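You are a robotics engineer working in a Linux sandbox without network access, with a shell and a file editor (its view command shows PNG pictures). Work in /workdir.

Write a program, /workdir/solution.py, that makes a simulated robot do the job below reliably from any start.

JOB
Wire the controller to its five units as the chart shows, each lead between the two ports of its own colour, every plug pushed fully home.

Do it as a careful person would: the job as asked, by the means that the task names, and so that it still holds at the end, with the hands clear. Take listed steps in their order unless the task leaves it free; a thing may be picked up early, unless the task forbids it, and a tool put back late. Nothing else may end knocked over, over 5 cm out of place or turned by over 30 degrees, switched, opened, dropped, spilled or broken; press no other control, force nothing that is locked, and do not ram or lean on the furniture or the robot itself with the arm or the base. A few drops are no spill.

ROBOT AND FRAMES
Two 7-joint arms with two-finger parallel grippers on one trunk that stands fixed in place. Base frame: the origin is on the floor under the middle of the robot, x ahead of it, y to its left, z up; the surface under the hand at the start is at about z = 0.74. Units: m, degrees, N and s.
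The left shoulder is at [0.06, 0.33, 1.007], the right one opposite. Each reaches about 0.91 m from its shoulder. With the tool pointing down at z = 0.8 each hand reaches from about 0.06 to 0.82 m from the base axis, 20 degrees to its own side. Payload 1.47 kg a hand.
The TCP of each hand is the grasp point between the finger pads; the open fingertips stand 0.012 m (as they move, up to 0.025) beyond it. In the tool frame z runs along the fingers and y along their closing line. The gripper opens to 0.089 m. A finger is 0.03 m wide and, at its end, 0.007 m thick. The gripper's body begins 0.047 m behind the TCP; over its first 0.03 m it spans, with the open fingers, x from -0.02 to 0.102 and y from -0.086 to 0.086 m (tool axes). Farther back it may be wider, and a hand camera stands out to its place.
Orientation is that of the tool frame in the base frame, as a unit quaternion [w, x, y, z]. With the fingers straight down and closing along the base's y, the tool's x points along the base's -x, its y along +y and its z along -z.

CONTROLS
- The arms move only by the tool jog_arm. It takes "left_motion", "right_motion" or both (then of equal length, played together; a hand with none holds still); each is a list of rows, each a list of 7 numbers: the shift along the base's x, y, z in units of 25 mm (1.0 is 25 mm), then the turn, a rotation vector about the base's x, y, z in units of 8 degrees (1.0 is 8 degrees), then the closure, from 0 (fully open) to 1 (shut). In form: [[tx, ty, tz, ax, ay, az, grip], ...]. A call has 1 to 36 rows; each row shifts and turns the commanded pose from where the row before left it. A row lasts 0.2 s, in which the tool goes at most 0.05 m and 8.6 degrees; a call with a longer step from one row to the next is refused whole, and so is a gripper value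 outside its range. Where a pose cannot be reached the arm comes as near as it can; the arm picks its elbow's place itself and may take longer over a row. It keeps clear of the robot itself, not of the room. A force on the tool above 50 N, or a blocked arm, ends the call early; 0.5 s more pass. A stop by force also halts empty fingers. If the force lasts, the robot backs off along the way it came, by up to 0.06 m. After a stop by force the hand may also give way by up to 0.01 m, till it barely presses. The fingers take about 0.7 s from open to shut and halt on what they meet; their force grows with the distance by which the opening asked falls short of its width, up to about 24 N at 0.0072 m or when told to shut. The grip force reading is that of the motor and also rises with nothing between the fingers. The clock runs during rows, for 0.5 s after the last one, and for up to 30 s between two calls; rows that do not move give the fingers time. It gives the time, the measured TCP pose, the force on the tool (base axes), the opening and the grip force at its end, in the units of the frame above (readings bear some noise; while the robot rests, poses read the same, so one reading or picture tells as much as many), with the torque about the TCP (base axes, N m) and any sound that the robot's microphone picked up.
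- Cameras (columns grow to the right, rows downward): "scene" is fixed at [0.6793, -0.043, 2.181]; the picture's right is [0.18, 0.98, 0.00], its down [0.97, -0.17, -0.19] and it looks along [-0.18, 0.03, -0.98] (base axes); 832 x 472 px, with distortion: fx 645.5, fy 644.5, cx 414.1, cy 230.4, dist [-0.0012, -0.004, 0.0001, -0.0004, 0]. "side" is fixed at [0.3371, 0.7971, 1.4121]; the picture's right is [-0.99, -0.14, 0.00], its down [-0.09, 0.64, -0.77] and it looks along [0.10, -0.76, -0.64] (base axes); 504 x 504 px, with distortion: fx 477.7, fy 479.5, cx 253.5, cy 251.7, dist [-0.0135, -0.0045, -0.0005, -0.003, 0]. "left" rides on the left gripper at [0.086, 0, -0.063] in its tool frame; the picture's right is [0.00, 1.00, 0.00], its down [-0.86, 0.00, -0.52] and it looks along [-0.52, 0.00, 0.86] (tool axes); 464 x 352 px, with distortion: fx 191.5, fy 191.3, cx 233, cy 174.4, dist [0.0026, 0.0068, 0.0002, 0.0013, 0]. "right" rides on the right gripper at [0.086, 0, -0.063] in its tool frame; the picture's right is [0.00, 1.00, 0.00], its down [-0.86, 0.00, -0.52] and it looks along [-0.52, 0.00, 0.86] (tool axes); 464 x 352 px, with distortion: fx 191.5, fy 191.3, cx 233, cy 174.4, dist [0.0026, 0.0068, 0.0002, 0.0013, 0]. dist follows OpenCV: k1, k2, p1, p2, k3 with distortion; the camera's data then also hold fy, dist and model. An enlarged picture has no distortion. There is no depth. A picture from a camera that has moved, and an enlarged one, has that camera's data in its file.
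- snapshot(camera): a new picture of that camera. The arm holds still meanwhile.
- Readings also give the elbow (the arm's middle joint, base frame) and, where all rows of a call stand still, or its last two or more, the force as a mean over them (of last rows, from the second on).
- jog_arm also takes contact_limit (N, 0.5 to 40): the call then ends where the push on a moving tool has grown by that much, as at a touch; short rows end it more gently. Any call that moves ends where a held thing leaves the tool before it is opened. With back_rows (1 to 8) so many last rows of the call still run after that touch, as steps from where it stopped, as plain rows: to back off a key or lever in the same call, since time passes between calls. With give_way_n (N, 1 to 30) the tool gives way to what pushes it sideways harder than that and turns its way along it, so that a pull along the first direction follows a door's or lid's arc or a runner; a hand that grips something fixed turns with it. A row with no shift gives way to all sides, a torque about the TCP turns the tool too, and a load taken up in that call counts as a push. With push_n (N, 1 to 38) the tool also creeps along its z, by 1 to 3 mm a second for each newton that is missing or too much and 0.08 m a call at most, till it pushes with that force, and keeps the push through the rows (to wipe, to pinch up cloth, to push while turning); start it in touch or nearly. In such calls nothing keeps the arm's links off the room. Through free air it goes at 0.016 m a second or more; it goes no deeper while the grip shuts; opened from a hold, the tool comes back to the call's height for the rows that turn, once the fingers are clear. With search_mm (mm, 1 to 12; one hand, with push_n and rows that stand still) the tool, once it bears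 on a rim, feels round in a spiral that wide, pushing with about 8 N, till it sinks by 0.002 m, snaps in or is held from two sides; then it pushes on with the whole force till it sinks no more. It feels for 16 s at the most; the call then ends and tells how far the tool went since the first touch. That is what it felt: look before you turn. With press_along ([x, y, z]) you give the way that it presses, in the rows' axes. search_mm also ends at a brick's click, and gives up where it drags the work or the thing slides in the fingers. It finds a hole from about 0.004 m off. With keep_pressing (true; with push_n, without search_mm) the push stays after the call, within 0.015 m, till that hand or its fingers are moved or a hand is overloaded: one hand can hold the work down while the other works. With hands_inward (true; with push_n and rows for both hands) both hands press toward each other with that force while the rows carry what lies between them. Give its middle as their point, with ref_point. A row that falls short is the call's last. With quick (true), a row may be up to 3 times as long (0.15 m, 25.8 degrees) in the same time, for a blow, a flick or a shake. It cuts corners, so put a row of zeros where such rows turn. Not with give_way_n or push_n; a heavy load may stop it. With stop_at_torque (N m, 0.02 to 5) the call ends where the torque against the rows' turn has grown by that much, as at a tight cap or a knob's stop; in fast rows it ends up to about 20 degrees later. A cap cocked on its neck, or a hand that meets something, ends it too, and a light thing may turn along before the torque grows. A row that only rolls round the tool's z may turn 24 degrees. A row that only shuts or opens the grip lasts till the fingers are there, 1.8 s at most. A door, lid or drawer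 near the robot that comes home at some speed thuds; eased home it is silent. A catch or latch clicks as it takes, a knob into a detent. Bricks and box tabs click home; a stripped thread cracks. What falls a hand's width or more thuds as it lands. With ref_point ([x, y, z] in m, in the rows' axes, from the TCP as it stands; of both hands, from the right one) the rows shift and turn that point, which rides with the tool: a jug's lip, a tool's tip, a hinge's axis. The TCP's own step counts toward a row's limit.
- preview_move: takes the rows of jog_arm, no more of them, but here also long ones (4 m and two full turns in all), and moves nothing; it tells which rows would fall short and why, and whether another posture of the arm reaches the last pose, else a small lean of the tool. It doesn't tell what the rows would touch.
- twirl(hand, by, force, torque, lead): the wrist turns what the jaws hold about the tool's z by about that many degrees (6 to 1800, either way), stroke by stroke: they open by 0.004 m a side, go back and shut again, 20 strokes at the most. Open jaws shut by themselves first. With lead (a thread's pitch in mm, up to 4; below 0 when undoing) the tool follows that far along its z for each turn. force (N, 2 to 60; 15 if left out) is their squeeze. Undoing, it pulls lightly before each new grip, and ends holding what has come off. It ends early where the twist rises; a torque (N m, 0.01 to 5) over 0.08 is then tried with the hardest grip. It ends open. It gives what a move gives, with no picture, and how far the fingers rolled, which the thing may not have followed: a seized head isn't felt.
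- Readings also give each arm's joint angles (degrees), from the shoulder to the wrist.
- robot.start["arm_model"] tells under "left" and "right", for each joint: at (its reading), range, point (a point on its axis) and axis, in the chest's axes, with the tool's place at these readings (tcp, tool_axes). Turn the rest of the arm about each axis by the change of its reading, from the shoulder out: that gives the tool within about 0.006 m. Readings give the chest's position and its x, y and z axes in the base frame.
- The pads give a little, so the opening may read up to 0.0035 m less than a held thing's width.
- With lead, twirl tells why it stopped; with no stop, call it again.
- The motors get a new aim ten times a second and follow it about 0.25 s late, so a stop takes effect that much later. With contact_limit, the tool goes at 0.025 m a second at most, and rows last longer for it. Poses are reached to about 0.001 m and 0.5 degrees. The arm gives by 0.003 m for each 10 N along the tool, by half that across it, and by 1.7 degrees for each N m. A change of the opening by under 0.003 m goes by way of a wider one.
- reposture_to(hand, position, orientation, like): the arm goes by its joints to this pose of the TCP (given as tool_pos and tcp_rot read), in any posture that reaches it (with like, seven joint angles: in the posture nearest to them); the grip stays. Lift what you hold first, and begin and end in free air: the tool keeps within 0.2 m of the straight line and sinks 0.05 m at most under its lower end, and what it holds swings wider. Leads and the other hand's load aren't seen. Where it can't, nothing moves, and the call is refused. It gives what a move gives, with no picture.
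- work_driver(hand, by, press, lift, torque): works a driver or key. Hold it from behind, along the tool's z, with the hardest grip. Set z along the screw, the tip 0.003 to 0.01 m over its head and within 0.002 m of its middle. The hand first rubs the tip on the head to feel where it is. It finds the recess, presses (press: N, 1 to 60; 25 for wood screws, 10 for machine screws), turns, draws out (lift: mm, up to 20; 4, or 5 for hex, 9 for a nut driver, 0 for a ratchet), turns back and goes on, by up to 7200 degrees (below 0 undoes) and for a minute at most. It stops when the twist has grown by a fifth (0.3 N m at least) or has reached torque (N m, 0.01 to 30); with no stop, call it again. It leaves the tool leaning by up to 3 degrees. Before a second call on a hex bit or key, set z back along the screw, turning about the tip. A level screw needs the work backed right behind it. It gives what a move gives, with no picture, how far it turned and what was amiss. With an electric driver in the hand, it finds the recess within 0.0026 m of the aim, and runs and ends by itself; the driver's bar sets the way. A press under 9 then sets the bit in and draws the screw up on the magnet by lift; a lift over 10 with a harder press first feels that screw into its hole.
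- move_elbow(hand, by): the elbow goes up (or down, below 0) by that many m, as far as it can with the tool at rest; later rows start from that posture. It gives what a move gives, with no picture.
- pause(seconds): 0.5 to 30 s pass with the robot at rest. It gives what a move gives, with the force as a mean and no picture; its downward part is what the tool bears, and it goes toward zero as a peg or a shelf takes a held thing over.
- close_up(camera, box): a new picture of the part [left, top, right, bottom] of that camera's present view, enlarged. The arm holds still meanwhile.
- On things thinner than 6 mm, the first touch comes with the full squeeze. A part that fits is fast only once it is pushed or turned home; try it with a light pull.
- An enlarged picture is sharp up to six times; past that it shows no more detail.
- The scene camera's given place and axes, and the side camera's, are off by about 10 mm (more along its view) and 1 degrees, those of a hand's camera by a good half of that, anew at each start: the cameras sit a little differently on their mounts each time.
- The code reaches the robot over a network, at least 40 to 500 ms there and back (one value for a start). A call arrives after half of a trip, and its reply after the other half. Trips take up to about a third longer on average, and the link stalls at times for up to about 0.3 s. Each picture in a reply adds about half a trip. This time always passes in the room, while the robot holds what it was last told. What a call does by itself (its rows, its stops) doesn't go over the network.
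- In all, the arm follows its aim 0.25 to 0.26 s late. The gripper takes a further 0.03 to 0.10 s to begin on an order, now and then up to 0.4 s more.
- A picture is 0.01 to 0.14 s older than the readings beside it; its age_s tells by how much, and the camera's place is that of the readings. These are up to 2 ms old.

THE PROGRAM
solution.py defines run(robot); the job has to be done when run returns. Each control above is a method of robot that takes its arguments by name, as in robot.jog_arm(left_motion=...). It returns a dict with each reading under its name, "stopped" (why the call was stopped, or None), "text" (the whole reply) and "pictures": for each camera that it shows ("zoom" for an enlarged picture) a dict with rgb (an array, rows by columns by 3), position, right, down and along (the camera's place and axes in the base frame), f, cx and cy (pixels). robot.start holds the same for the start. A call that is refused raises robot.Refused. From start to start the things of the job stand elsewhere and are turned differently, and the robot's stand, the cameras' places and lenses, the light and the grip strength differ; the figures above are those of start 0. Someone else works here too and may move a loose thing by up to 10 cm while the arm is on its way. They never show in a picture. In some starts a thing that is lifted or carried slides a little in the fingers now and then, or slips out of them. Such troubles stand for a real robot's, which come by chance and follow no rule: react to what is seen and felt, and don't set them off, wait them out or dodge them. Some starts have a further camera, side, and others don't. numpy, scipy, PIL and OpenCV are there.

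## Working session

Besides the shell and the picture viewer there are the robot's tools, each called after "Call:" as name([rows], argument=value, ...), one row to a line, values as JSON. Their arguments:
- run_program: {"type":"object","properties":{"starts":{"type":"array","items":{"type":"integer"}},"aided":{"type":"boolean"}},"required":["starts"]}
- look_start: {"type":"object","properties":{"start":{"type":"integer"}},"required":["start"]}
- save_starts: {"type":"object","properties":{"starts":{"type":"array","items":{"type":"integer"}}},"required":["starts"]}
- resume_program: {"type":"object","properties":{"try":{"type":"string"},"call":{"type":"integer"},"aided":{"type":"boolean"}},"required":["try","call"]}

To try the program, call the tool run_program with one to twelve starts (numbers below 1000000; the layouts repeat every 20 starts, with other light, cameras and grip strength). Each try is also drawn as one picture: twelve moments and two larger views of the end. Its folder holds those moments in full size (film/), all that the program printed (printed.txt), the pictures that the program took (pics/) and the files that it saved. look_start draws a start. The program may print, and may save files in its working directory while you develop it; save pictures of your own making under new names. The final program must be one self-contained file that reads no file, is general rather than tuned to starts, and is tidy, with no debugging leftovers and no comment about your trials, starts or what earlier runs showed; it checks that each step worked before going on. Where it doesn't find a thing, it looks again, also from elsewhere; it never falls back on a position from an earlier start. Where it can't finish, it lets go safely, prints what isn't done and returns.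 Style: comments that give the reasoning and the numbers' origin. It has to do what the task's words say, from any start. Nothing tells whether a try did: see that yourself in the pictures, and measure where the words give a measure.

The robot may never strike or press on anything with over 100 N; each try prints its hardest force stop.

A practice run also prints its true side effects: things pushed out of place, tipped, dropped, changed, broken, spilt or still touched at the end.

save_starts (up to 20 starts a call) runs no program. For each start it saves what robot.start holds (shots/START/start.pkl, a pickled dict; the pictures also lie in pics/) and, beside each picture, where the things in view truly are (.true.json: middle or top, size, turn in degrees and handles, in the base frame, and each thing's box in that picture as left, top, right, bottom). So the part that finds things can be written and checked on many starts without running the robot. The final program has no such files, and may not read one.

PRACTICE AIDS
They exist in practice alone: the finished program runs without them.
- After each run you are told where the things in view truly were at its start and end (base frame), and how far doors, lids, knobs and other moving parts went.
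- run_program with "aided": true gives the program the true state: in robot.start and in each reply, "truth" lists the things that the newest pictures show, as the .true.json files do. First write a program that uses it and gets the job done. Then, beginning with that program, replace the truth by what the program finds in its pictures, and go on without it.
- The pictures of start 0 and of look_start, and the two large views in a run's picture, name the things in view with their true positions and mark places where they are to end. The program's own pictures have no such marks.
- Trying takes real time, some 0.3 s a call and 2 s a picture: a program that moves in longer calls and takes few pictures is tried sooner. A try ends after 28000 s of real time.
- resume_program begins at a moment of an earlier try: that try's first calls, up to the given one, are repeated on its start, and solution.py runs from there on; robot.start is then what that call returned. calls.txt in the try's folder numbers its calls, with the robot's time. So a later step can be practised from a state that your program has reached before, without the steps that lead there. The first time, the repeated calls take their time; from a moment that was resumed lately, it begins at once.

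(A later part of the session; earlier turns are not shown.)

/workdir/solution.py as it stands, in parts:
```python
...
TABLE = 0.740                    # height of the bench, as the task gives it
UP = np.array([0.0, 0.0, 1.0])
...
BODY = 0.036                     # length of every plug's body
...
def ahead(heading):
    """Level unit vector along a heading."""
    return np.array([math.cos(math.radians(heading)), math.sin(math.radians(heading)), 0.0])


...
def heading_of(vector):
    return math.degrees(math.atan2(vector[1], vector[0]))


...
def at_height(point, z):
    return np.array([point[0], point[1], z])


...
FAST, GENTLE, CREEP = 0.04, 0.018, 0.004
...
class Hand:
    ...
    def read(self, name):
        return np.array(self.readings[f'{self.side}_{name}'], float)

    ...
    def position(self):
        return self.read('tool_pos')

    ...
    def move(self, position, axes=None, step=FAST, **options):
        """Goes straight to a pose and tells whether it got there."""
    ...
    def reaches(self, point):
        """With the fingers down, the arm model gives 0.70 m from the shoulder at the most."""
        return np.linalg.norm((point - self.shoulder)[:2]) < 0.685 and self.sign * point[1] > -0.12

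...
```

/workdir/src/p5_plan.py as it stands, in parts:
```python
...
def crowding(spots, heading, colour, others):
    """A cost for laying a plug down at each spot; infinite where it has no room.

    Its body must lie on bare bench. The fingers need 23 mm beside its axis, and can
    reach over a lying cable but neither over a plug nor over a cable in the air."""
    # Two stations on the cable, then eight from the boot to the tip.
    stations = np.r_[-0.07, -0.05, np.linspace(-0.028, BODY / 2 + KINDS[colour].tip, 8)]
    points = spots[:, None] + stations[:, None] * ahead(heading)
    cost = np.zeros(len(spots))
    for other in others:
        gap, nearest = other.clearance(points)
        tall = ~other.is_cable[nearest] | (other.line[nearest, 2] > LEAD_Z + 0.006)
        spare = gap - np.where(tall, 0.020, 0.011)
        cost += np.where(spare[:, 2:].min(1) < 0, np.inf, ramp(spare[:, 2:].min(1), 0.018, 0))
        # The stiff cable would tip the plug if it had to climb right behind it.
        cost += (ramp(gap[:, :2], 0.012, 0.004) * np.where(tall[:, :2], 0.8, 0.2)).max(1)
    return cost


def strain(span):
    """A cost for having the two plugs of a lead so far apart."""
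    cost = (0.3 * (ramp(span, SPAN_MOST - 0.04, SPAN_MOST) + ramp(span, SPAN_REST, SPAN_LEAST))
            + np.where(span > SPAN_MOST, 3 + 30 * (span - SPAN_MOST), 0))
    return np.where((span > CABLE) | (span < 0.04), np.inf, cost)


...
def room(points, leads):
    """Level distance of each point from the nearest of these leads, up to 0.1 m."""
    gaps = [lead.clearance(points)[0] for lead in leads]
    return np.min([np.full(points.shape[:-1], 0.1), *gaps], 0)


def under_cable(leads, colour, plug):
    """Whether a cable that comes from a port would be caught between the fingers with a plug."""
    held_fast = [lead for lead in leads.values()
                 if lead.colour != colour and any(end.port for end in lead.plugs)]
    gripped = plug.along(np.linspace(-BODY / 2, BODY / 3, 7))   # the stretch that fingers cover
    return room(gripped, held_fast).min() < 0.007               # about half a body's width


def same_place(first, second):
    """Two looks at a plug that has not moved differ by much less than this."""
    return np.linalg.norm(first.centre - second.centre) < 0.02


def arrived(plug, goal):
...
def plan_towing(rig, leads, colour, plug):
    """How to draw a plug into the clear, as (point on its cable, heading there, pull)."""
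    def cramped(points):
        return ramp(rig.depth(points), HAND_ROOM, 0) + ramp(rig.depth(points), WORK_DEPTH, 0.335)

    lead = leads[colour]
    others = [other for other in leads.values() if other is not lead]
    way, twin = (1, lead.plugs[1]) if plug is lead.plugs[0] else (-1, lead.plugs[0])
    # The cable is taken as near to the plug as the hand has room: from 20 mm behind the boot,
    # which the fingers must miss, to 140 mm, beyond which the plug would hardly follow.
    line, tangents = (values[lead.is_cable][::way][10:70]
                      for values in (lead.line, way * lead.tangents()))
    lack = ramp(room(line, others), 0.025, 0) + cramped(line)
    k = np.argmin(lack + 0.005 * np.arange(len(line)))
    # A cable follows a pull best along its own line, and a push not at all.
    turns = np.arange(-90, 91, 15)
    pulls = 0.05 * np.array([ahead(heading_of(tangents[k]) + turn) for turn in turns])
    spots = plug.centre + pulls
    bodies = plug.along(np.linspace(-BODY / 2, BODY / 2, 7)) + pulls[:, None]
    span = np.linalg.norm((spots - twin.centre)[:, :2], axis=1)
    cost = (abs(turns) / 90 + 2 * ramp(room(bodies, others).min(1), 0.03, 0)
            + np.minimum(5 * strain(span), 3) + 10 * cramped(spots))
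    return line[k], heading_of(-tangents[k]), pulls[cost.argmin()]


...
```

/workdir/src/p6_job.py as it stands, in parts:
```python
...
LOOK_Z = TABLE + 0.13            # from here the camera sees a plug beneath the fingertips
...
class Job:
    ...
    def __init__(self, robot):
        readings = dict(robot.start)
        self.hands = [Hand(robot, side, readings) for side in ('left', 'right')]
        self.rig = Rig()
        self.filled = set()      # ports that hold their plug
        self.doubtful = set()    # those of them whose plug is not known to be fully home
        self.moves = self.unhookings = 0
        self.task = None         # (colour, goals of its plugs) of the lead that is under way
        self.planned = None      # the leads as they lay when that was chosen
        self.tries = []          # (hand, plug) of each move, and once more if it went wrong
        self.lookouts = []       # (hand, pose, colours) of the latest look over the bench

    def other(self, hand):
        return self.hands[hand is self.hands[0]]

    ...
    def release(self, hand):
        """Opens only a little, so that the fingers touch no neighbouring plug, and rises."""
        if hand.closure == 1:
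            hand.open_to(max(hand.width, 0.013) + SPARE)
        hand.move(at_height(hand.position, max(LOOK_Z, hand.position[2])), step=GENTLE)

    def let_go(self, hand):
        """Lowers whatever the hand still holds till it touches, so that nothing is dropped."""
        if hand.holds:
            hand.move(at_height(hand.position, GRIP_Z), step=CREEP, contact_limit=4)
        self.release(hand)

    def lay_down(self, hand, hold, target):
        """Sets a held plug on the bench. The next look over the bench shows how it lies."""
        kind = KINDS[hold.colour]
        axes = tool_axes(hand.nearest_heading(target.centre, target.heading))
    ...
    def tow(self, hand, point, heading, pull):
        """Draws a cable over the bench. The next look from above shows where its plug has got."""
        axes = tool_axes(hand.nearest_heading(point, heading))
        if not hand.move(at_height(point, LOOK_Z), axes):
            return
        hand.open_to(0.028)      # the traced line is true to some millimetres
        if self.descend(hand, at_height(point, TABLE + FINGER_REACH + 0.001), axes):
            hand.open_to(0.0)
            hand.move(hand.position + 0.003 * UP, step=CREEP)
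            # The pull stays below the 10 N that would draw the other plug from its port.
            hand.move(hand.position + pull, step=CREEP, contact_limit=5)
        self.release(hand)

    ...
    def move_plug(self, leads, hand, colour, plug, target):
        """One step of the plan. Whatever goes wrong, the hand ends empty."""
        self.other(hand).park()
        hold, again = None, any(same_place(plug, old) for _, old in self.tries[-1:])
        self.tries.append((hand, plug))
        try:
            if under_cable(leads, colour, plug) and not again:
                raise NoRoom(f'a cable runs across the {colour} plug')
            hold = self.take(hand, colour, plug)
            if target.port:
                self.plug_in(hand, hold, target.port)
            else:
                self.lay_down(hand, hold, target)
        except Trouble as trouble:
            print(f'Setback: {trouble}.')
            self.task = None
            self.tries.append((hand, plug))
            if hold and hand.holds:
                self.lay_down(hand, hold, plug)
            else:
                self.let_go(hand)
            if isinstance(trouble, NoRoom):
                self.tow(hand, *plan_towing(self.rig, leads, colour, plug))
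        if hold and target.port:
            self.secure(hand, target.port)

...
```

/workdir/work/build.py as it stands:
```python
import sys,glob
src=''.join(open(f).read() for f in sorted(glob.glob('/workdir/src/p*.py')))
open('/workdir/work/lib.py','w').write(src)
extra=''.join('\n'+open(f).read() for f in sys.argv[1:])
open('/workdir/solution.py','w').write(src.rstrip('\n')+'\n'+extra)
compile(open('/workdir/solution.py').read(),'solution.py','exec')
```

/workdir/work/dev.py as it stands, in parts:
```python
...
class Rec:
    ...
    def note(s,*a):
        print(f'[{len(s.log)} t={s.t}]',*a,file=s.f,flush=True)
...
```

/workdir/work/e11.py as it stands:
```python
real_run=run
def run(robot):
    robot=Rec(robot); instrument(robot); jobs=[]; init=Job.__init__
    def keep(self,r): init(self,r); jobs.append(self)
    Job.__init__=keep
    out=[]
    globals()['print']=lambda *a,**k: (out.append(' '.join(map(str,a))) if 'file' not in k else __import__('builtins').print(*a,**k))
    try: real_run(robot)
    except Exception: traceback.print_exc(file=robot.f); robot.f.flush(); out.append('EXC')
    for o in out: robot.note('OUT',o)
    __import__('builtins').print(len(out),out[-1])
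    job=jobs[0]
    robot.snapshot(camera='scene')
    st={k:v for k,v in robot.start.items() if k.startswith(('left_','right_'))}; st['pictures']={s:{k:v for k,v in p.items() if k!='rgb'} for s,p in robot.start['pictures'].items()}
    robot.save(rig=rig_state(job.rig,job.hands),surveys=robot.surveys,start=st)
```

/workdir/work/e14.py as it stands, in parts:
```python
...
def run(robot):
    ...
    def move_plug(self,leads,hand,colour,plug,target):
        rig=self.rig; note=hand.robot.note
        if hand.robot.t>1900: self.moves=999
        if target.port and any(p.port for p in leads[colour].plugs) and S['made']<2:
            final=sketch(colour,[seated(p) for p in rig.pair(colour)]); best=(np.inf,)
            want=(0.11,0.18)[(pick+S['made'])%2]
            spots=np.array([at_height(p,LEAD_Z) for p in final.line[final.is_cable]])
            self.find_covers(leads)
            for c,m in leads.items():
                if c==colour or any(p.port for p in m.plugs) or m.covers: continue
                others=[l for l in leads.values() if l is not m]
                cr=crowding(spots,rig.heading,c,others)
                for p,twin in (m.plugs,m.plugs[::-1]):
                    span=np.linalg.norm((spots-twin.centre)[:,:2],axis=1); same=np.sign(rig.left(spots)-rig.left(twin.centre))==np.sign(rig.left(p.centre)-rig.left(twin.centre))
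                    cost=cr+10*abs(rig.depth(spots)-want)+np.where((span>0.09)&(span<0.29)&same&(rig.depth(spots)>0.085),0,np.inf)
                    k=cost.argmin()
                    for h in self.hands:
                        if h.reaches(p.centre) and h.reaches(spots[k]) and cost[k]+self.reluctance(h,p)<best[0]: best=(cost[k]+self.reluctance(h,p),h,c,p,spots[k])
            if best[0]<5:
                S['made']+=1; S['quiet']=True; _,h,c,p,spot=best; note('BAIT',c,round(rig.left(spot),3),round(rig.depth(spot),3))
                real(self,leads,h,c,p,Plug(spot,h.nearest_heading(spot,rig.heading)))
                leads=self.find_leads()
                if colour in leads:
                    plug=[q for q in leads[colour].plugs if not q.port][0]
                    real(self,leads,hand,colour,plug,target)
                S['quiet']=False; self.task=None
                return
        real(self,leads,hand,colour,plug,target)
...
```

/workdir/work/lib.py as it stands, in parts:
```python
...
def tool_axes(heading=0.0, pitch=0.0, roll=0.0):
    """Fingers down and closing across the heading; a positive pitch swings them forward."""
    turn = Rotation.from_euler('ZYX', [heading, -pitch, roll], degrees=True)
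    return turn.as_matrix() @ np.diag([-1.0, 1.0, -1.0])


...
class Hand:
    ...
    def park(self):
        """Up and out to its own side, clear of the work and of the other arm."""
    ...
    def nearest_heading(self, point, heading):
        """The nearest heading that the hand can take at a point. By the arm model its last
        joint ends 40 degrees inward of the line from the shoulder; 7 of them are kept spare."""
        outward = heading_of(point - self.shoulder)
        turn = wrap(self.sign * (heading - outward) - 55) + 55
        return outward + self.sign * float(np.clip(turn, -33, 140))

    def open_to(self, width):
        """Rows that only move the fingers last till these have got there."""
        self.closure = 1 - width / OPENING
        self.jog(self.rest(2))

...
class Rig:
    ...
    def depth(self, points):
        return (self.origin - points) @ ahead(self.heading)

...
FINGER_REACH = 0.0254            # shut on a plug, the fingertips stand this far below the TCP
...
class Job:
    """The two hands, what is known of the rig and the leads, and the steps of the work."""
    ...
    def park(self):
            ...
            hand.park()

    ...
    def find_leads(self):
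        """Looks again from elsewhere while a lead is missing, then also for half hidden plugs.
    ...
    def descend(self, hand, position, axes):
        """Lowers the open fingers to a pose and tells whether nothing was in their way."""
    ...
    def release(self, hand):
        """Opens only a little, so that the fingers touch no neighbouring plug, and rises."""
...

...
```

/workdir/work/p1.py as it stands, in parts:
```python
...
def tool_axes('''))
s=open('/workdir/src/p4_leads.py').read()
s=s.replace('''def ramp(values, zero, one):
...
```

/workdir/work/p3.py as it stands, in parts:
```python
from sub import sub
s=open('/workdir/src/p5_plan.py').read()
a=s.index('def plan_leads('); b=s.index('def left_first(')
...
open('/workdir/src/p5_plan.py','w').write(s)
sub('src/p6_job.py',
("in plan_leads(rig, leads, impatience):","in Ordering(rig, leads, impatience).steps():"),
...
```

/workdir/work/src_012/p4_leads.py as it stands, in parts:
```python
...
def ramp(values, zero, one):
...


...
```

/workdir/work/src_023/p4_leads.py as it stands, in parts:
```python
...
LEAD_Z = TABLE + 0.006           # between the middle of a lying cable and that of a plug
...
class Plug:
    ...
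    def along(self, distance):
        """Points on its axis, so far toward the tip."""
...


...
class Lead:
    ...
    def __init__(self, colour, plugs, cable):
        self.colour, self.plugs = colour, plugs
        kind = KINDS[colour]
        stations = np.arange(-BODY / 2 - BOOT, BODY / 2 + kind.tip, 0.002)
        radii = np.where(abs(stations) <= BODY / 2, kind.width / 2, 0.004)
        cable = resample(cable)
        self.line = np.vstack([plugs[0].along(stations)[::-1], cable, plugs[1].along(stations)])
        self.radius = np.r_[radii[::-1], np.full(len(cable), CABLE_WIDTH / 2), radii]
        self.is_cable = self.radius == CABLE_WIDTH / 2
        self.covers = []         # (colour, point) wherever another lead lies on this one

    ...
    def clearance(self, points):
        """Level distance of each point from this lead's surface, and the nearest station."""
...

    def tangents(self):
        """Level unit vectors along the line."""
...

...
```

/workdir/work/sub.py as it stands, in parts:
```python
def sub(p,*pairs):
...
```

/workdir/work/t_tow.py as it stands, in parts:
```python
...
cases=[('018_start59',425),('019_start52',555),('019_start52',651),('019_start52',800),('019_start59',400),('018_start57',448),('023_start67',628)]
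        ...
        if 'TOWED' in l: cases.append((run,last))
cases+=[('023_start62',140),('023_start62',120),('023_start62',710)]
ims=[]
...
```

```bash
cd /workdir/work; cp -r ../src src_025; cat > fix26.py <<'E'
from sub import sub
sub('src/p5_plan.py',
('''    held_fast = [lead for lead in leads.values()
                 if lead.colour != colour and any(end.port for end in lead.plugs)]
    gripped = plug.along(np.linspace(-BODY / 2, BODY / 3, 7))   # the stretch that fingers cover
    return room(gripped, held_fast).min() < 0.007               # about half a body's width
''','''    gripped = plug.along(np.linspace(-BODY / 2, BODY / 3, 7))   # the stretch that fingers cover
    for lead in leads.values():
        if lead.colour != colour and any(end.port for end in lead.plugs):
            gap, nearest = lead.clearance(gripped)
            # One that lies is caught only on the body, one in the air from the whole opening.
            if np.any(gap < np.where(lead.in_air[nearest], 0.014, 0.007)):
                return True
    return False
'''),
("tall = ~other.is_cable[nearest] | (other.line[nearest, 2] > LEAD_Z + 0.006)",
 "tall = ~other.is_cable[nearest] | other.in_air[nearest]"),
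('''    lack = ramp(room(line, others), 0.025, 0) + cramped(line)
    k = np.argmin(lack + 0.005 * np.arange(len(line)))
    # A cable follows a pull best along its own line, and a push not at all.
    turns = np.arange(-90, 91, 15)
    pulls = 0.05 * np.array([ahead(heading_of(tangents[k]) + turn) for turn in turns])
    spots = plug.centre + pulls
    bodies = plug.along(np.linspace(-BODY / 2, BODY / 2, 7)) + pulls[:, None]
    span = np.linalg.norm((spots - twin.centre)[:, :2], axis=1)
    cost = (abs(turns) / 90 + 2 * ramp(room(bodies, others).min(1), 0.03, 0)
            + np.minimum(5 * strain(span), 3) + 10 * cramped(spots))
    return line[k], heading_of(-tangents[k]), pulls[cost.argmin()]
''','''    far = np.linspace(0, 1, len(line))[:, None]
    # A cable follows a pull best along its own line, and a push not at all.
    turns = np.arange(-90, 91, 15)
    pulls = 0.05 * np.array([[ahead(heading_of(tangent) + turn) for turn in turns]
                             for tangent in tangents])
    paths = line[:, None, None] + np.linspace(0, 1, 6)[:, None] * pulls[:, :, None]
    # Held close by, the plug goes as the hand does; from afar it is drawn along its own axis.
    drawn = -0.05 * np.cos(np.radians(turns))[:, None] * ahead(plug.heading)
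    shifts = (1 - far[..., None]) * pulls + far[..., None] * drawn
    spots = plug.centre + shifts
    bodies = plug.along(np.linspace(-BODY / 2, BODY / 2, 7)) + shifts[:, :, None]
    span = np.linalg.norm((spots - twin.centre)[..., :2], axis=-1)
    # What counts most is room for the fingers, then a clear path, then where the plug ends.
    cost = (5 * (ramp(room(line, others), 0.025, 0) + cramped(line))[:, None] + 1.5 * far
            + 3 * ramp(room(paths, others).min(-1), 0.02, 0) + abs(turns) / 90
            + 2 * ramp(room(bodies, others).min(-1), 0.03, 0)
            + np.minimum(5 * strain(span), 3) + 10 * cramped(spots))
    k, turn = np.unravel_index(cost.argmin(), cost.shape)
    return line[k], heading_of(-tangents[k]), pulls[k, turn]
'''))
sub('src/p4_leads.py',
('''        self.covers = []         # (colour''','''        self.in_air = self.line[:, 2] > LEAD_Z + 0.006   # higher than fingertips can pass over
        self.covers = []         # (colour'''))
sub('src/p6_job.py',
('''        hand.move(at_height(hand.position, max(LOOK_Z, hand.position[2])), step=GENTLE)
''','''        hand.move(at_height(hand.position, max(LOOK_Z, hand.position[2])), step=GENTLE)
        pull = hand.read('ft_force')
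        if np.linalg.norm(pull) < 4:     # a free hand reads up to 2.5 N
            return
        # A taut cable has come up with a finger, and drops off once it is slack. The hand is
        # surely free when it has felt its way higher than a loop reaches.
        for _ in range(3):
            hand.move(hand.position + 0.04 * pull / np.linalg.norm(pull), step=CREEP)
            if hand.move(at_height(hand.position, TABLE + 0.3), step=GENTLE, contact_limit=5):
                break
'''),
('''            hand.move(hand.position + 0.003 * UP, step=CREEP)
''','''            hand.move(hand.position + 0.012 * UP, step=CREEP)   # over cables that lie in the way
'''),
('''        hold, again = None, any(same_place(plug, old) for _, old in self.tries[-1:])
        self.tries.append((hand, plug))
        try:
            if under_cable(leads, colour, plug) and not again:
''','''        hold, towed, self.towed = None, self.towed, None
        self.tries.append((hand, plug))
        try:
            # Where towing has not shifted the plug, a grip is risked after all.
            if under_cable(leads, colour, plug) and not (towed and same_place(plug, towed)):
'''),
('''                self.tow(hand, *plan_towing(self.rig, leads, colour, plug))
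''','''                self.tow(hand, *plan_towing(self.rig, leads, colour, plug))
                self.towed = plug
'''),
('''        self.lookouts = []       # (hand, pose''','''        self.towed = None        # the plug as it lay, if the last move was to tow it
        self.lookouts = []       # (hand, pose'''))
E
python3 fix26.py && cd .. && python3 work/build.py && awk 'length>100' solution.py; cd work
python3 - <<'E'
s=open('t_tow.py').read()
s=s.replace("cases+=[('023_start62',140),('023_start62',120),('023_start62',710)]","""cases=cases[:7]
for run,ns in (('025_start59',(661,696)),('025_start69',(621,645,722,746,940)),('025_start71',(410,427,442,457,608,645)),('025_start207',None),('025_start74',None),('025_start70',None)):
    last=None
    for l in open(f'/workdir/runs/{run}/dev.txt'):
        if ' STEP ' in l: last=int(l[1:l.index(' ')])
        if 'TOWED' in l and ns and int(l[1:l.index(' ')]) in ns: cases.append((run,last))
cases+=[('025_start71',321),('025_start71',339),('025_start207',251),('025_start207',375),('025_start74',318)]
import functools
load=functools.lru_cache(2)(load)""")
open('t_tow2.py','w').write(s)
E
time python3 t_tow2.py
```

```text
real	1m55.944s
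user	1m54.505s
sys	0m1.168s
```

View /workdir/work/m.png

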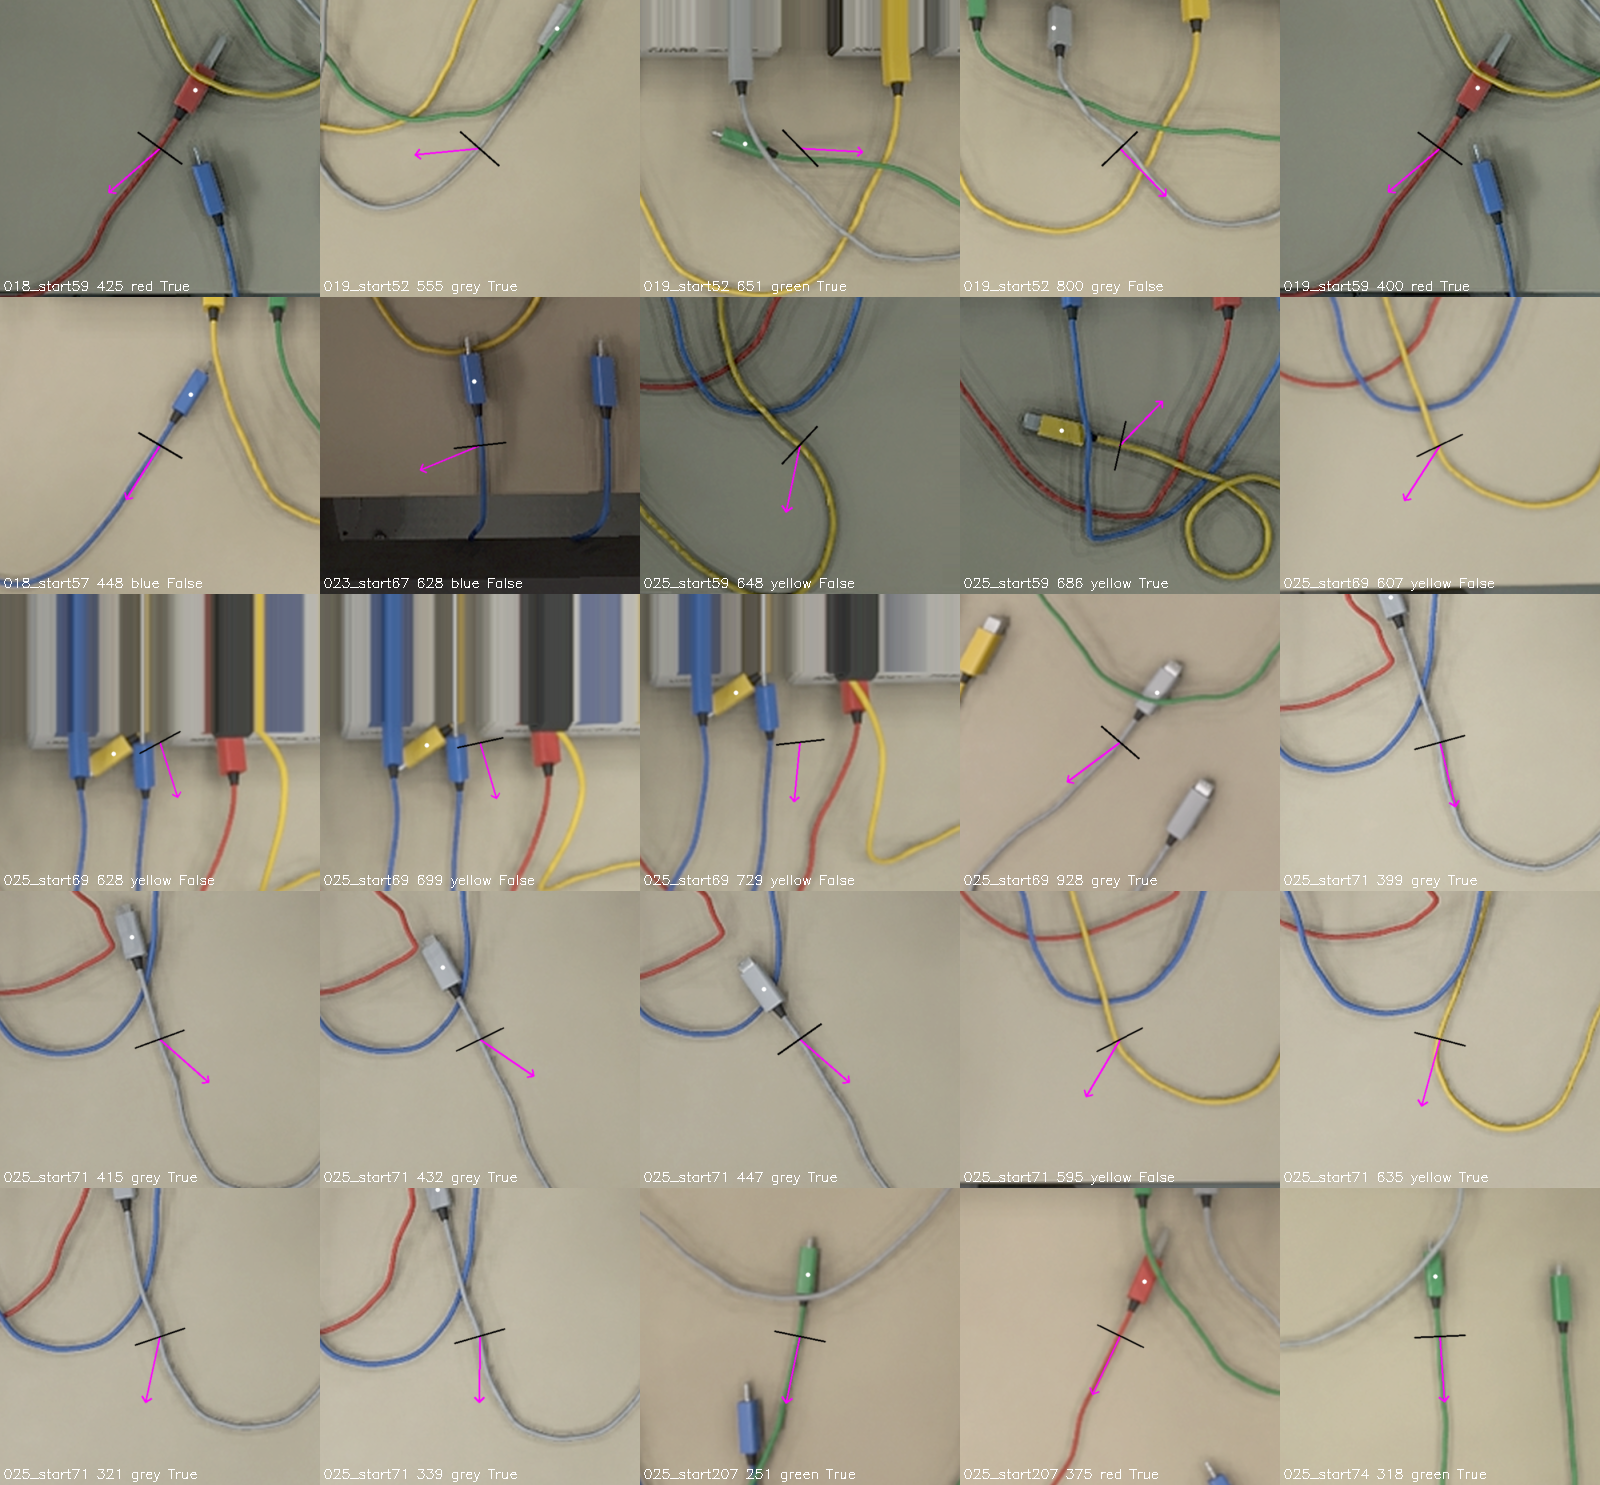

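```bash
cd /workdir; cat > work/e15.py <<'E'
# stress variant: a finger is dragged into a wired loop on purpose, to see that it comes free
_real3=run
def run(robot):
    S=dict(done=set()); nxt=Job.next_move
    def next_move(self,leads):
        for c,m in leads.items():
            if not m.wired or c in S['done'] or len(S['done'])>=2: continue
            apex=m.line[np.argmax(self.rig.depth(m.line))]; way=ahead(self.rig.heading)
            start=apex+0.03*way; others=[l for l in leads.values() if l is not m and not l.wired]
            if room(np.array([start,apex,apex-0.03*way,start+0.03*way]),others).min()<0.03 or m.clearance(start)[0]<0.018: continue
            hand=self.hands[int(apex[1]<0)]; S['done'].add(c); self.other(hand).park()
            axes=tool_axes(hand.nearest_heading(start,self.rig.heading))
            hand.move(at_height(start,LOOK_Z),axes); hand.open_to(0.0)
            if self.descend(hand,at_height(start,TABLE+FINGER_REACH+0.002),axes):
                hand.move(hand.position-0.075*way,step=CREEP,contact_limit=5)
            n=len(hand.robot.log); self.release(hand)
            hand.robot.note('SNAGTEST',c,[(np.round(e[hand.side+'_ft_force']).tolist(),round(e[hand.side+'_tool_pos'][2],2),bool(e.get('stopped'))) for e in hand.robot.log[n-1:]])
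            return nxt(self,self.find_leads())
        return nxt(self,leads)
    Job.next_move=next_move
    _real3(robot)
E
sed -i 's/hand.robot.t>1900/hand.robot.t>1750/' work/e14.py
python3 work/build.py work/dev.py work/e11.py work/e14.py work/e15.py
```

```text
(no output)
```

Call:
run_program(starts=[59,69,71,207,52,74,73], aided=true)

```text
start 59: the program ran to its end; ended at 1894 s after 941 calls; force stops 0; side effects: none; picture: runs/026_start59/film.png
truly, at the start (base frame, m): red lead middle [0.319, 0.153, 0.743]; red plug middle [0.464, 0.14, 0.748], turned -116.0 degrees; red plug middle [0.419, 0.047, 0.748], turned -116.0 degrees; blue lead middle [0.324, -0.123, 0.743]; blue plug middle [0.444, -0.052, 0.746], turned -81.0 degrees; blue plug middle [0.459, -0.155, 0.746], turned -81.0 degrees; yellow lead middle [0.412, 0.385, 0.743]; yellow plug middle [0.538, 0.441, 0.747], turned -89.0 degrees; yellow plug middle [0.541, 0.337, 0.747], turned -89.0 degrees; green lead middle [0.309, -0.316, 0.742]; green plug middle [0.404, -0.217, 0.746], turned -66.0 degrees; green plug middle [0.445, -0.313, 0.746], turned -66.0 degrees; grey lead middle [0.44, 0.092, 0.749]; grey plug middle [0.559, 0.142, 0.746], turned -86.0 degrees; grey plug middle [0.566, 0.038, 0.746], turned -86.0 degrees
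truly, at the end (base frame, m): red lead middle [0.482, 0.25, 0.759]; red plug middle [0.606, 0.365, 0.782], turned -90.0 degrees; red plug middle [0.606, 0.136, 0.782], turned -90.0 degrees; blue lead middle [0.475, 0.172, 0.76]; blue plug middle [0.598, 0.255, 0.782], turned -90.0 degrees; blue plug middle [0.598, 0.088, 0.782], turned -90.0 degrees; yellow lead middle [0.326, 0.066, 0.743]; yellow plug middle [0.467, 0.059, 0.747], turned -108.0 degrees; yellow plug middle [0.426, -0.018, 0.747], turned -111.0 degrees; green lead middle [0.486, -0.133, 0.759]; green plug middle [0.596, -0.008, 0.782], turned -90.0 degrees; green plug middle [0.596, -0.26, 0.782], turned -90.0 degrees; grey lead middle [0.493, -0.197, 0.764]; grey plug middle [0.596, -0.056, 0.782], turned -90.0 degrees; grey plug middle [0.596, -0.345, 0.782], turned -90.0 degrees
7 Not done. These leads are not fully plugged in: yellow.

start 69: the program ran to its end; ended at 1846 s after 968 calls; force stops 1, the hardest at 70 N; side effects: none; picture: runs/026_start69/film.png
truly, at the start (base frame, m): red lead middle [0.34, 0.149, 0.743]; red plug middle [0.483, 0.178, 0.748], turned -100.0 degrees; red plug middle [0.466, 0.075, 0.748], turned -99.0 degrees; blue lead middle [0.325, -0.184, 0.743]; blue plug middle [0.459, -0.146, 0.746], turned -96.0 degrees; blue plug middle [0.448, -0.25, 0.746], turned -96.0 degrees; yellow lead middle [0.37, 0.238, 0.744]; yellow plug middle [0.46, 0.343, 0.747], turned -62.0 degrees; yellow plug middle [0.508, 0.251, 0.747], turned -63.0 degrees; green lead middle [0.352, -0.342, 0.743]; green plug middle [0.482, -0.298, 0.746], turned -94.0 degrees; green plug middle [0.475, -0.402, 0.746], turned -94.0 degrees; grey lead middle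 [0.316, 0.002, 0.743]; grey plug middle [0.452, 0.005, 0.746], turned -111.0 degrees; grey plug middle [0.415, -0.092, 0.746], turned -111.0 degrees
truly, at the end (base frame, m): red lead middle [0.431, 0.2, 0.759]; red plug middle [0.556, 0.315, 0.782], turned -89.0 degrees; red plug middle [0.556, 0.086, 0.782], turned -90.0 degrees; blue lead middle [0.424, 0.124, 0.76]; blue plug middle [0.548, 0.205, 0.782], turned -89.0 degrees; blue plug middle [0.548, 0.039, 0.782], turned -91.0 degrees; yellow lead middle [0.43, -0.114, 0.759]; yellow plug middle [0.548, -0.01, 0.782], turned -90.0 degrees; yellow plug middle [0.548, -0.225, 0.782], turned -90.0 degrees; green lead middle [0.436, -0.177, 0.763]; green plug middle [0.546, -0.058, 0.782], turned -90.0 degrees; green plug middle [0.546, -0.31, 0.782], turned -91.0 degrees; grey lead middle [0.448, -0.189, 0.756]; grey plug middle [0.546, -0.106, 0.782], turned -90.0 degrees; grey plug middle [0.357, -0.166, 0.746], turned 85.0 degrees
14 Not done. These leads are not fully plugged in: grey.

start 71: the program ran to its end; ended at 1581 s after 787 calls; force stops 0; side effects: none; picture: runs/026_start71/film.png
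truly, at the start (base frame, m): red lead middle [0.331, -0.021, 0.743]; red plug middle [0.467, 0.033, 0.748], turned -89.0 degrees; red plug middle [0.468, -0.071, 0.748], turned -89.0 degrees; blue lead middle [0.327, -0.235, 0.744]; blue plug middle [0.452, -0.173, 0.746], turned -85.0 degrees; blue plug middle [0.459, -0.277, 0.746], turned -85.0 degrees; yellow lead middle [0.442, 0.359, 0.743]; yellow plug middle [0.579, 0.343, 0.747], turned -119.0 degrees; yellow plug middle [0.529, 0.252, 0.747], turned -119.0 degrees; green lead middle [0.359, -0.37, 0.743]; green plug middle [0.492, -0.337, 0.746], turned -99.0 degrees; green plug middle [0.477, -0.44, 0.746], turned -99.0 degrees; grey lead middle [0.388, -0.184, 0.743]; grey plug middle [0.51, -0.122, 0.746], turned -85.0 degrees; grey plug middle [0.518, -0.226, 0.746], turned -85.0 degrees
truly, at the end (base frame, m): red lead middle [0.487, 0.144, 0.768]; red plug middle [0.606, 0.265, 0.782], turned -90.0 degrees; red plug middle [0.606, 0.036, 0.782], turned -90.0 degrees; blue lead middle [0.474, 0.071, 0.76]; blue plug middle [0.598, 0.155, 0.782], turned -89.0 degrees; blue plug middle [0.598, -0.012, 0.782], turned -90.0 degrees; yellow lead middle [0.48, -0.166, 0.76]; yellow plug middle [0.598, -0.06, 0.782], turned -90.0 degrees; yellow plug middle [0.598, -0.275, 0.782], turned -90.0 degrees; green lead middle [0.486, -0.234, 0.76]; green plug middle [0.596, -0.108, 0.782], turned -90.0 degrees; green plug middle [0.596, -0.36, 0.782], turned -90.0 degrees; grey lead middle [0.493, -0.3, 0.763]; grey plug middle [0.596, -0.156, 0.782], turned -90.0 degrees; grey plug middle [0.596, -0.445, 0.782], turned -90.0 degrees
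9 All five leads are plugged in.

start 207: the program ran to its end; ended at 1720 s after 939 calls; force stops 0; side effects: none; picture: runs/026_start207/film.png
truly, at the start (base frame, m): red lead middle [0.304, 0.179, 0.743]; red plug middle [0.45, 0.184, 0.748], turned -109.0 degrees; red plug middle [0.416, 0.086, 0.748], turned -109.0 degrees; blue lead middle [0.31, -0.19, 0.743]; blue plug middle [0.445, -0.152, 0.746], turned -97.0 degrees; blue plug middle [0.427, -0.272, 0.746], turned -100.0 degrees; yellow lead middle [0.309, 0.328, 0.743]; yellow plug middle [0.444, 0.358, 0.747], turned -100.0 degrees; yellow plug middle [0.426, 0.255, 0.747], turned -100.0 degrees; green lead middle [0.321, -0.31, 0.744]; green plug middle [0.414, -0.208, 0.746], turned -68.0 degrees; green plug middle [0.459, -0.313, 0.746], turned -70.0 degrees; grey lead middle [0.382, -0.029, 0.743]; grey plug middle [0.502, 0.036, 0.746], turned -84.0 degrees; grey plug middle [0.513, -0.068, 0.746], turned -84.0 degrees
truly, at the end (base frame, m): red lead middle [0.432, 0.2, 0.759]; red plug middle [0.556, 0.315, 0.782], turned -89.0 degrees; red plug middle [0.556, 0.086, 0.782], turned -90.0 degrees; blue lead middle [0.425, 0.119, 0.76]; blue plug middle [0.548, 0.205, 0.782], turned -90.0 degrees; blue plug middle [0.548, 0.038, 0.782], turned -90.0 degrees; yellow lead middle [0.43, -0.117, 0.76]; yellow plug middle [0.548, -0.01, 0.782], turned -90.0 degrees; yellow plug middle [0.548, -0.225, 0.782], turned -90.0 degrees; green lead middle [0.436, -0.182, 0.76]; green plug middle [0.546, -0.058, 0.782], turned -90.0 degrees; green plug middle [0.546, -0.31, 0.782], turned -90.0 degrees; grey lead middle [0.447, -0.247, 0.76]; grey plug middle [0.543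, -0.101, 0.784], turned -101.0 degrees; grey plug middle [0.546, -0.395, 0.782], turned -90.0 degrees
11 Not done. These leads are not fully plugged in: grey.

start 52: the program ran to its end; ended at 1701 s after 869 calls; force stops 0; side effects: none; picture: runs/026_start52/film.png
truly, at the start (base frame, m): red lead middle [0.338, 0.057, 0.743]; red plug middle [0.476, 0.105, 0.748], turned -92.0 degrees; red plug middle [0.473, 0.001, 0.748], turned -92.0 degrees; blue lead middle [0.353, -0.3, 0.743]; blue plug middle [0.477, -0.238, 0.746], turned -85.0 degrees; blue plug middle [0.485, -0.342, 0.746], turned -85.0 degrees; yellow lead middle [0.397, 0.303, 0.743]; yellow plug middle [0.533, 0.329, 0.747], turned -101.0 degrees; yellow plug middle [0.513, 0.227, 0.747], turned -101.0 degrees; green lead middle [0.254, -0.429, 0.742]; green plug middle [0.386, -0.392, 0.746], turned -96.0 degrees; green plug middle [0.374, -0.495, 0.746], turned -96.0 degrees; grey lead middle [0.346, -0.168, 0.743]; grey plug middle [0.457, -0.089, 0.746], turned -77.0 degrees; grey plug middle [0.481, -0.19, 0.746], turned -77.0 degrees
truly, at the end (base frame, m): red lead middle [0.432, 0.1, 0.759]; red plug middle [0.556, 0.215, 0.782], turned -89.0 degrees; red plug middle [0.556, -0.014, 0.782], turned -90.0 degrees; blue lead middle [0.425, 0.021, 0.76]; blue plug middle [0.548, 0.105, 0.782], turned -90.0 degrees; blue plug middle [0.548, -0.062, 0.782], turned -90.0 degrees; yellow lead middle [0.43, -0.216, 0.759]; yellow plug middle [0.548, -0.11, 0.782], turned -90.0 degrees; yellow plug middle [0.548, -0.325, 0.782], turned -90.0 degrees; green lead middle [0.436, -0.285, 0.761]; green plug middle [0.546, -0.158, 0.782], turned -90.0 degrees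; green plug middle [0.546, -0.41, 0.782], turned -90.0 degrees; grey lead middle [0.444, -0.35, 0.761]; grey plug middle [0.546, -0.206, 0.782], turned -90.0 degrees; grey plug middle [0.546, -0.495, 0.782], turned -90.0 degrees
10 All five leads are plugged in.

start 74: the program ran to its end; ended at 1854 s after 1049 calls; force stops 0; side effects: none; picture: runs/026_start74/film.png
truly, at the start (base frame, m): red lead middle [0.304, 0.157, 0.745]; red plug middle [0.413, 0.256, 0.748], turned -73.0 degrees; red plug middle [0.445, 0.162, 0.748], turned -64.0 degrees; blue lead middle [0.344, -0.194, 0.743]; blue plug middle [0.447, -0.102, 0.746], turned -70.0 degrees; blue plug middle [0.483, -0.2, 0.746], turned -69.0 degrees; yellow lead middle [0.323, 0.261, 0.743]; yellow plug middle [0.451, 0.313, 0.747], turned -90.0 degrees; yellow plug middle [0.45, 0.208, 0.747], turned -85.0 degrees; green lead middle [0.309, -0.324, 0.743]; green plug middle [0.398, -0.218, 0.747], turned -63.0 degrees; green plug middle [0.445, -0.314, 0.746], turned -63.0 degrees; grey lead middle [0.366, 0.048, 0.744]; grey plug middle [0.502, 0.063, 0.746], turned -104.0 degrees; grey plug middle [0.473, -0.037, 0.746], turned -107.0 degrees
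truly, at the end (base frame, m): red lead middle [0.431, 0.25, 0.759]; red plug middle [0.556, 0.365, 0.782], turned -89.0 degrees; red plug middle [0.556, 0.136, 0.782], turned -91.0 degrees; blue lead middle [0.425, 0.169, 0.76]; blue plug middle [0.548, 0.255, 0.782], turned -90.0 degrees; blue plug middle [0.548, 0.088, 0.782], turned -90.0 degrees; yellow lead middle [0.434, -0.047, 0.761]; yellow plug middle [0.548, 0.04, 0.782], turned -90.0 degrees; yellow plug middle [0.548, -0.175, 0.782], turned -90.0 degrees; green lead middle [0.435, -0.132, 0.765]; green plug middle [0.546, -0.008, 0.782], turned -90.0 degrees; green plug middle [0.546, -0.26, 0.782], turned -90.0 degrees; grey lead middle [0.444, -0.201, 0.76]; grey plug middle [0.546, -0.056, 0.782], turned -90.0 degrees; grey plug middle [0.546, -0.345, 0.782], turned -90.0 degrees
10 All five leads are plugged in.

start 73: the program ran to its end; ended at 1884 s after 1107 calls; force stops 0; side effects: none; picture: runs/026_start73/film.png
truly, at the start (base frame, m): red lead middle [0.381, 0.244, 0.744]; red plug middle [0.531, 0.222, 0.748], turned -115.0 degrees; red plug middle [0.471, 0.136, 0.748], turned -119.0 degrees; blue lead middle [0.388, -0.1, 0.743]; blue plug middle [0.526, -0.126, 0.747], turned -118.0 degrees; blue plug middle [0.468, -0.212, 0.746], turned -123.0 degrees; yellow lead middle [0.383, 0.3, 0.744]; yellow plug middle [0.482, 0.396, 0.747], turned -68.0 degrees; yellow plug middle [0.521, 0.298, 0.747], turned -69.0 degrees; green lead middle [0.409, -0.459, 0.743]; green plug middle [0.5, -0.357, 0.746], turned -64.0 degrees; green plug middle [0.545, -0.451, 0.746], turned -64.0 degrees; grey lead middle [0.408, -0.068, 0.744]; grey plug middle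 [0.476, 0.053, 0.746], turned -51.0 degrees; grey plug middle [0.536, -0.03, 0.746], turned -53.0 degrees
truly, at the end (base frame, m): red lead middle [0.481, 0.201, 0.761]; red plug middle [0.606, 0.315, 0.782], turned -90.0 degrees; red plug middle [0.606, 0.086, 0.782], turned -90.0 degrees; blue lead middle [0.475, 0.122, 0.76]; blue plug middle [0.598, 0.205, 0.782], turned -90.0 degrees; blue plug middle [0.598, 0.038, 0.782], turned -90.0 degrees; yellow lead middle [0.48, -0.118, 0.76]; yellow plug middle [0.598, -0.01, 0.782], turned -90.0 degrees; yellow plug middle [0.598, -0.225, 0.782], turned -90.0 degrees; green lead middle [0.486, -0.183, 0.76]; green plug middle [0.596, -0.058, 0.782], turned -90.0 degrees; green plug middle [0.596, -0.31, 0.782], turned -90.0 degrees; grey lead middle [0.437, -0.235, 0.762]; grey plug middle [0.54, -0.149, 0.748], turned 132.0 degrees; grey plug middle [0.552, -0.296, 0.748], turned 61.0 degrees
11 Not done. These leads are not fully plugged in: grey.
```

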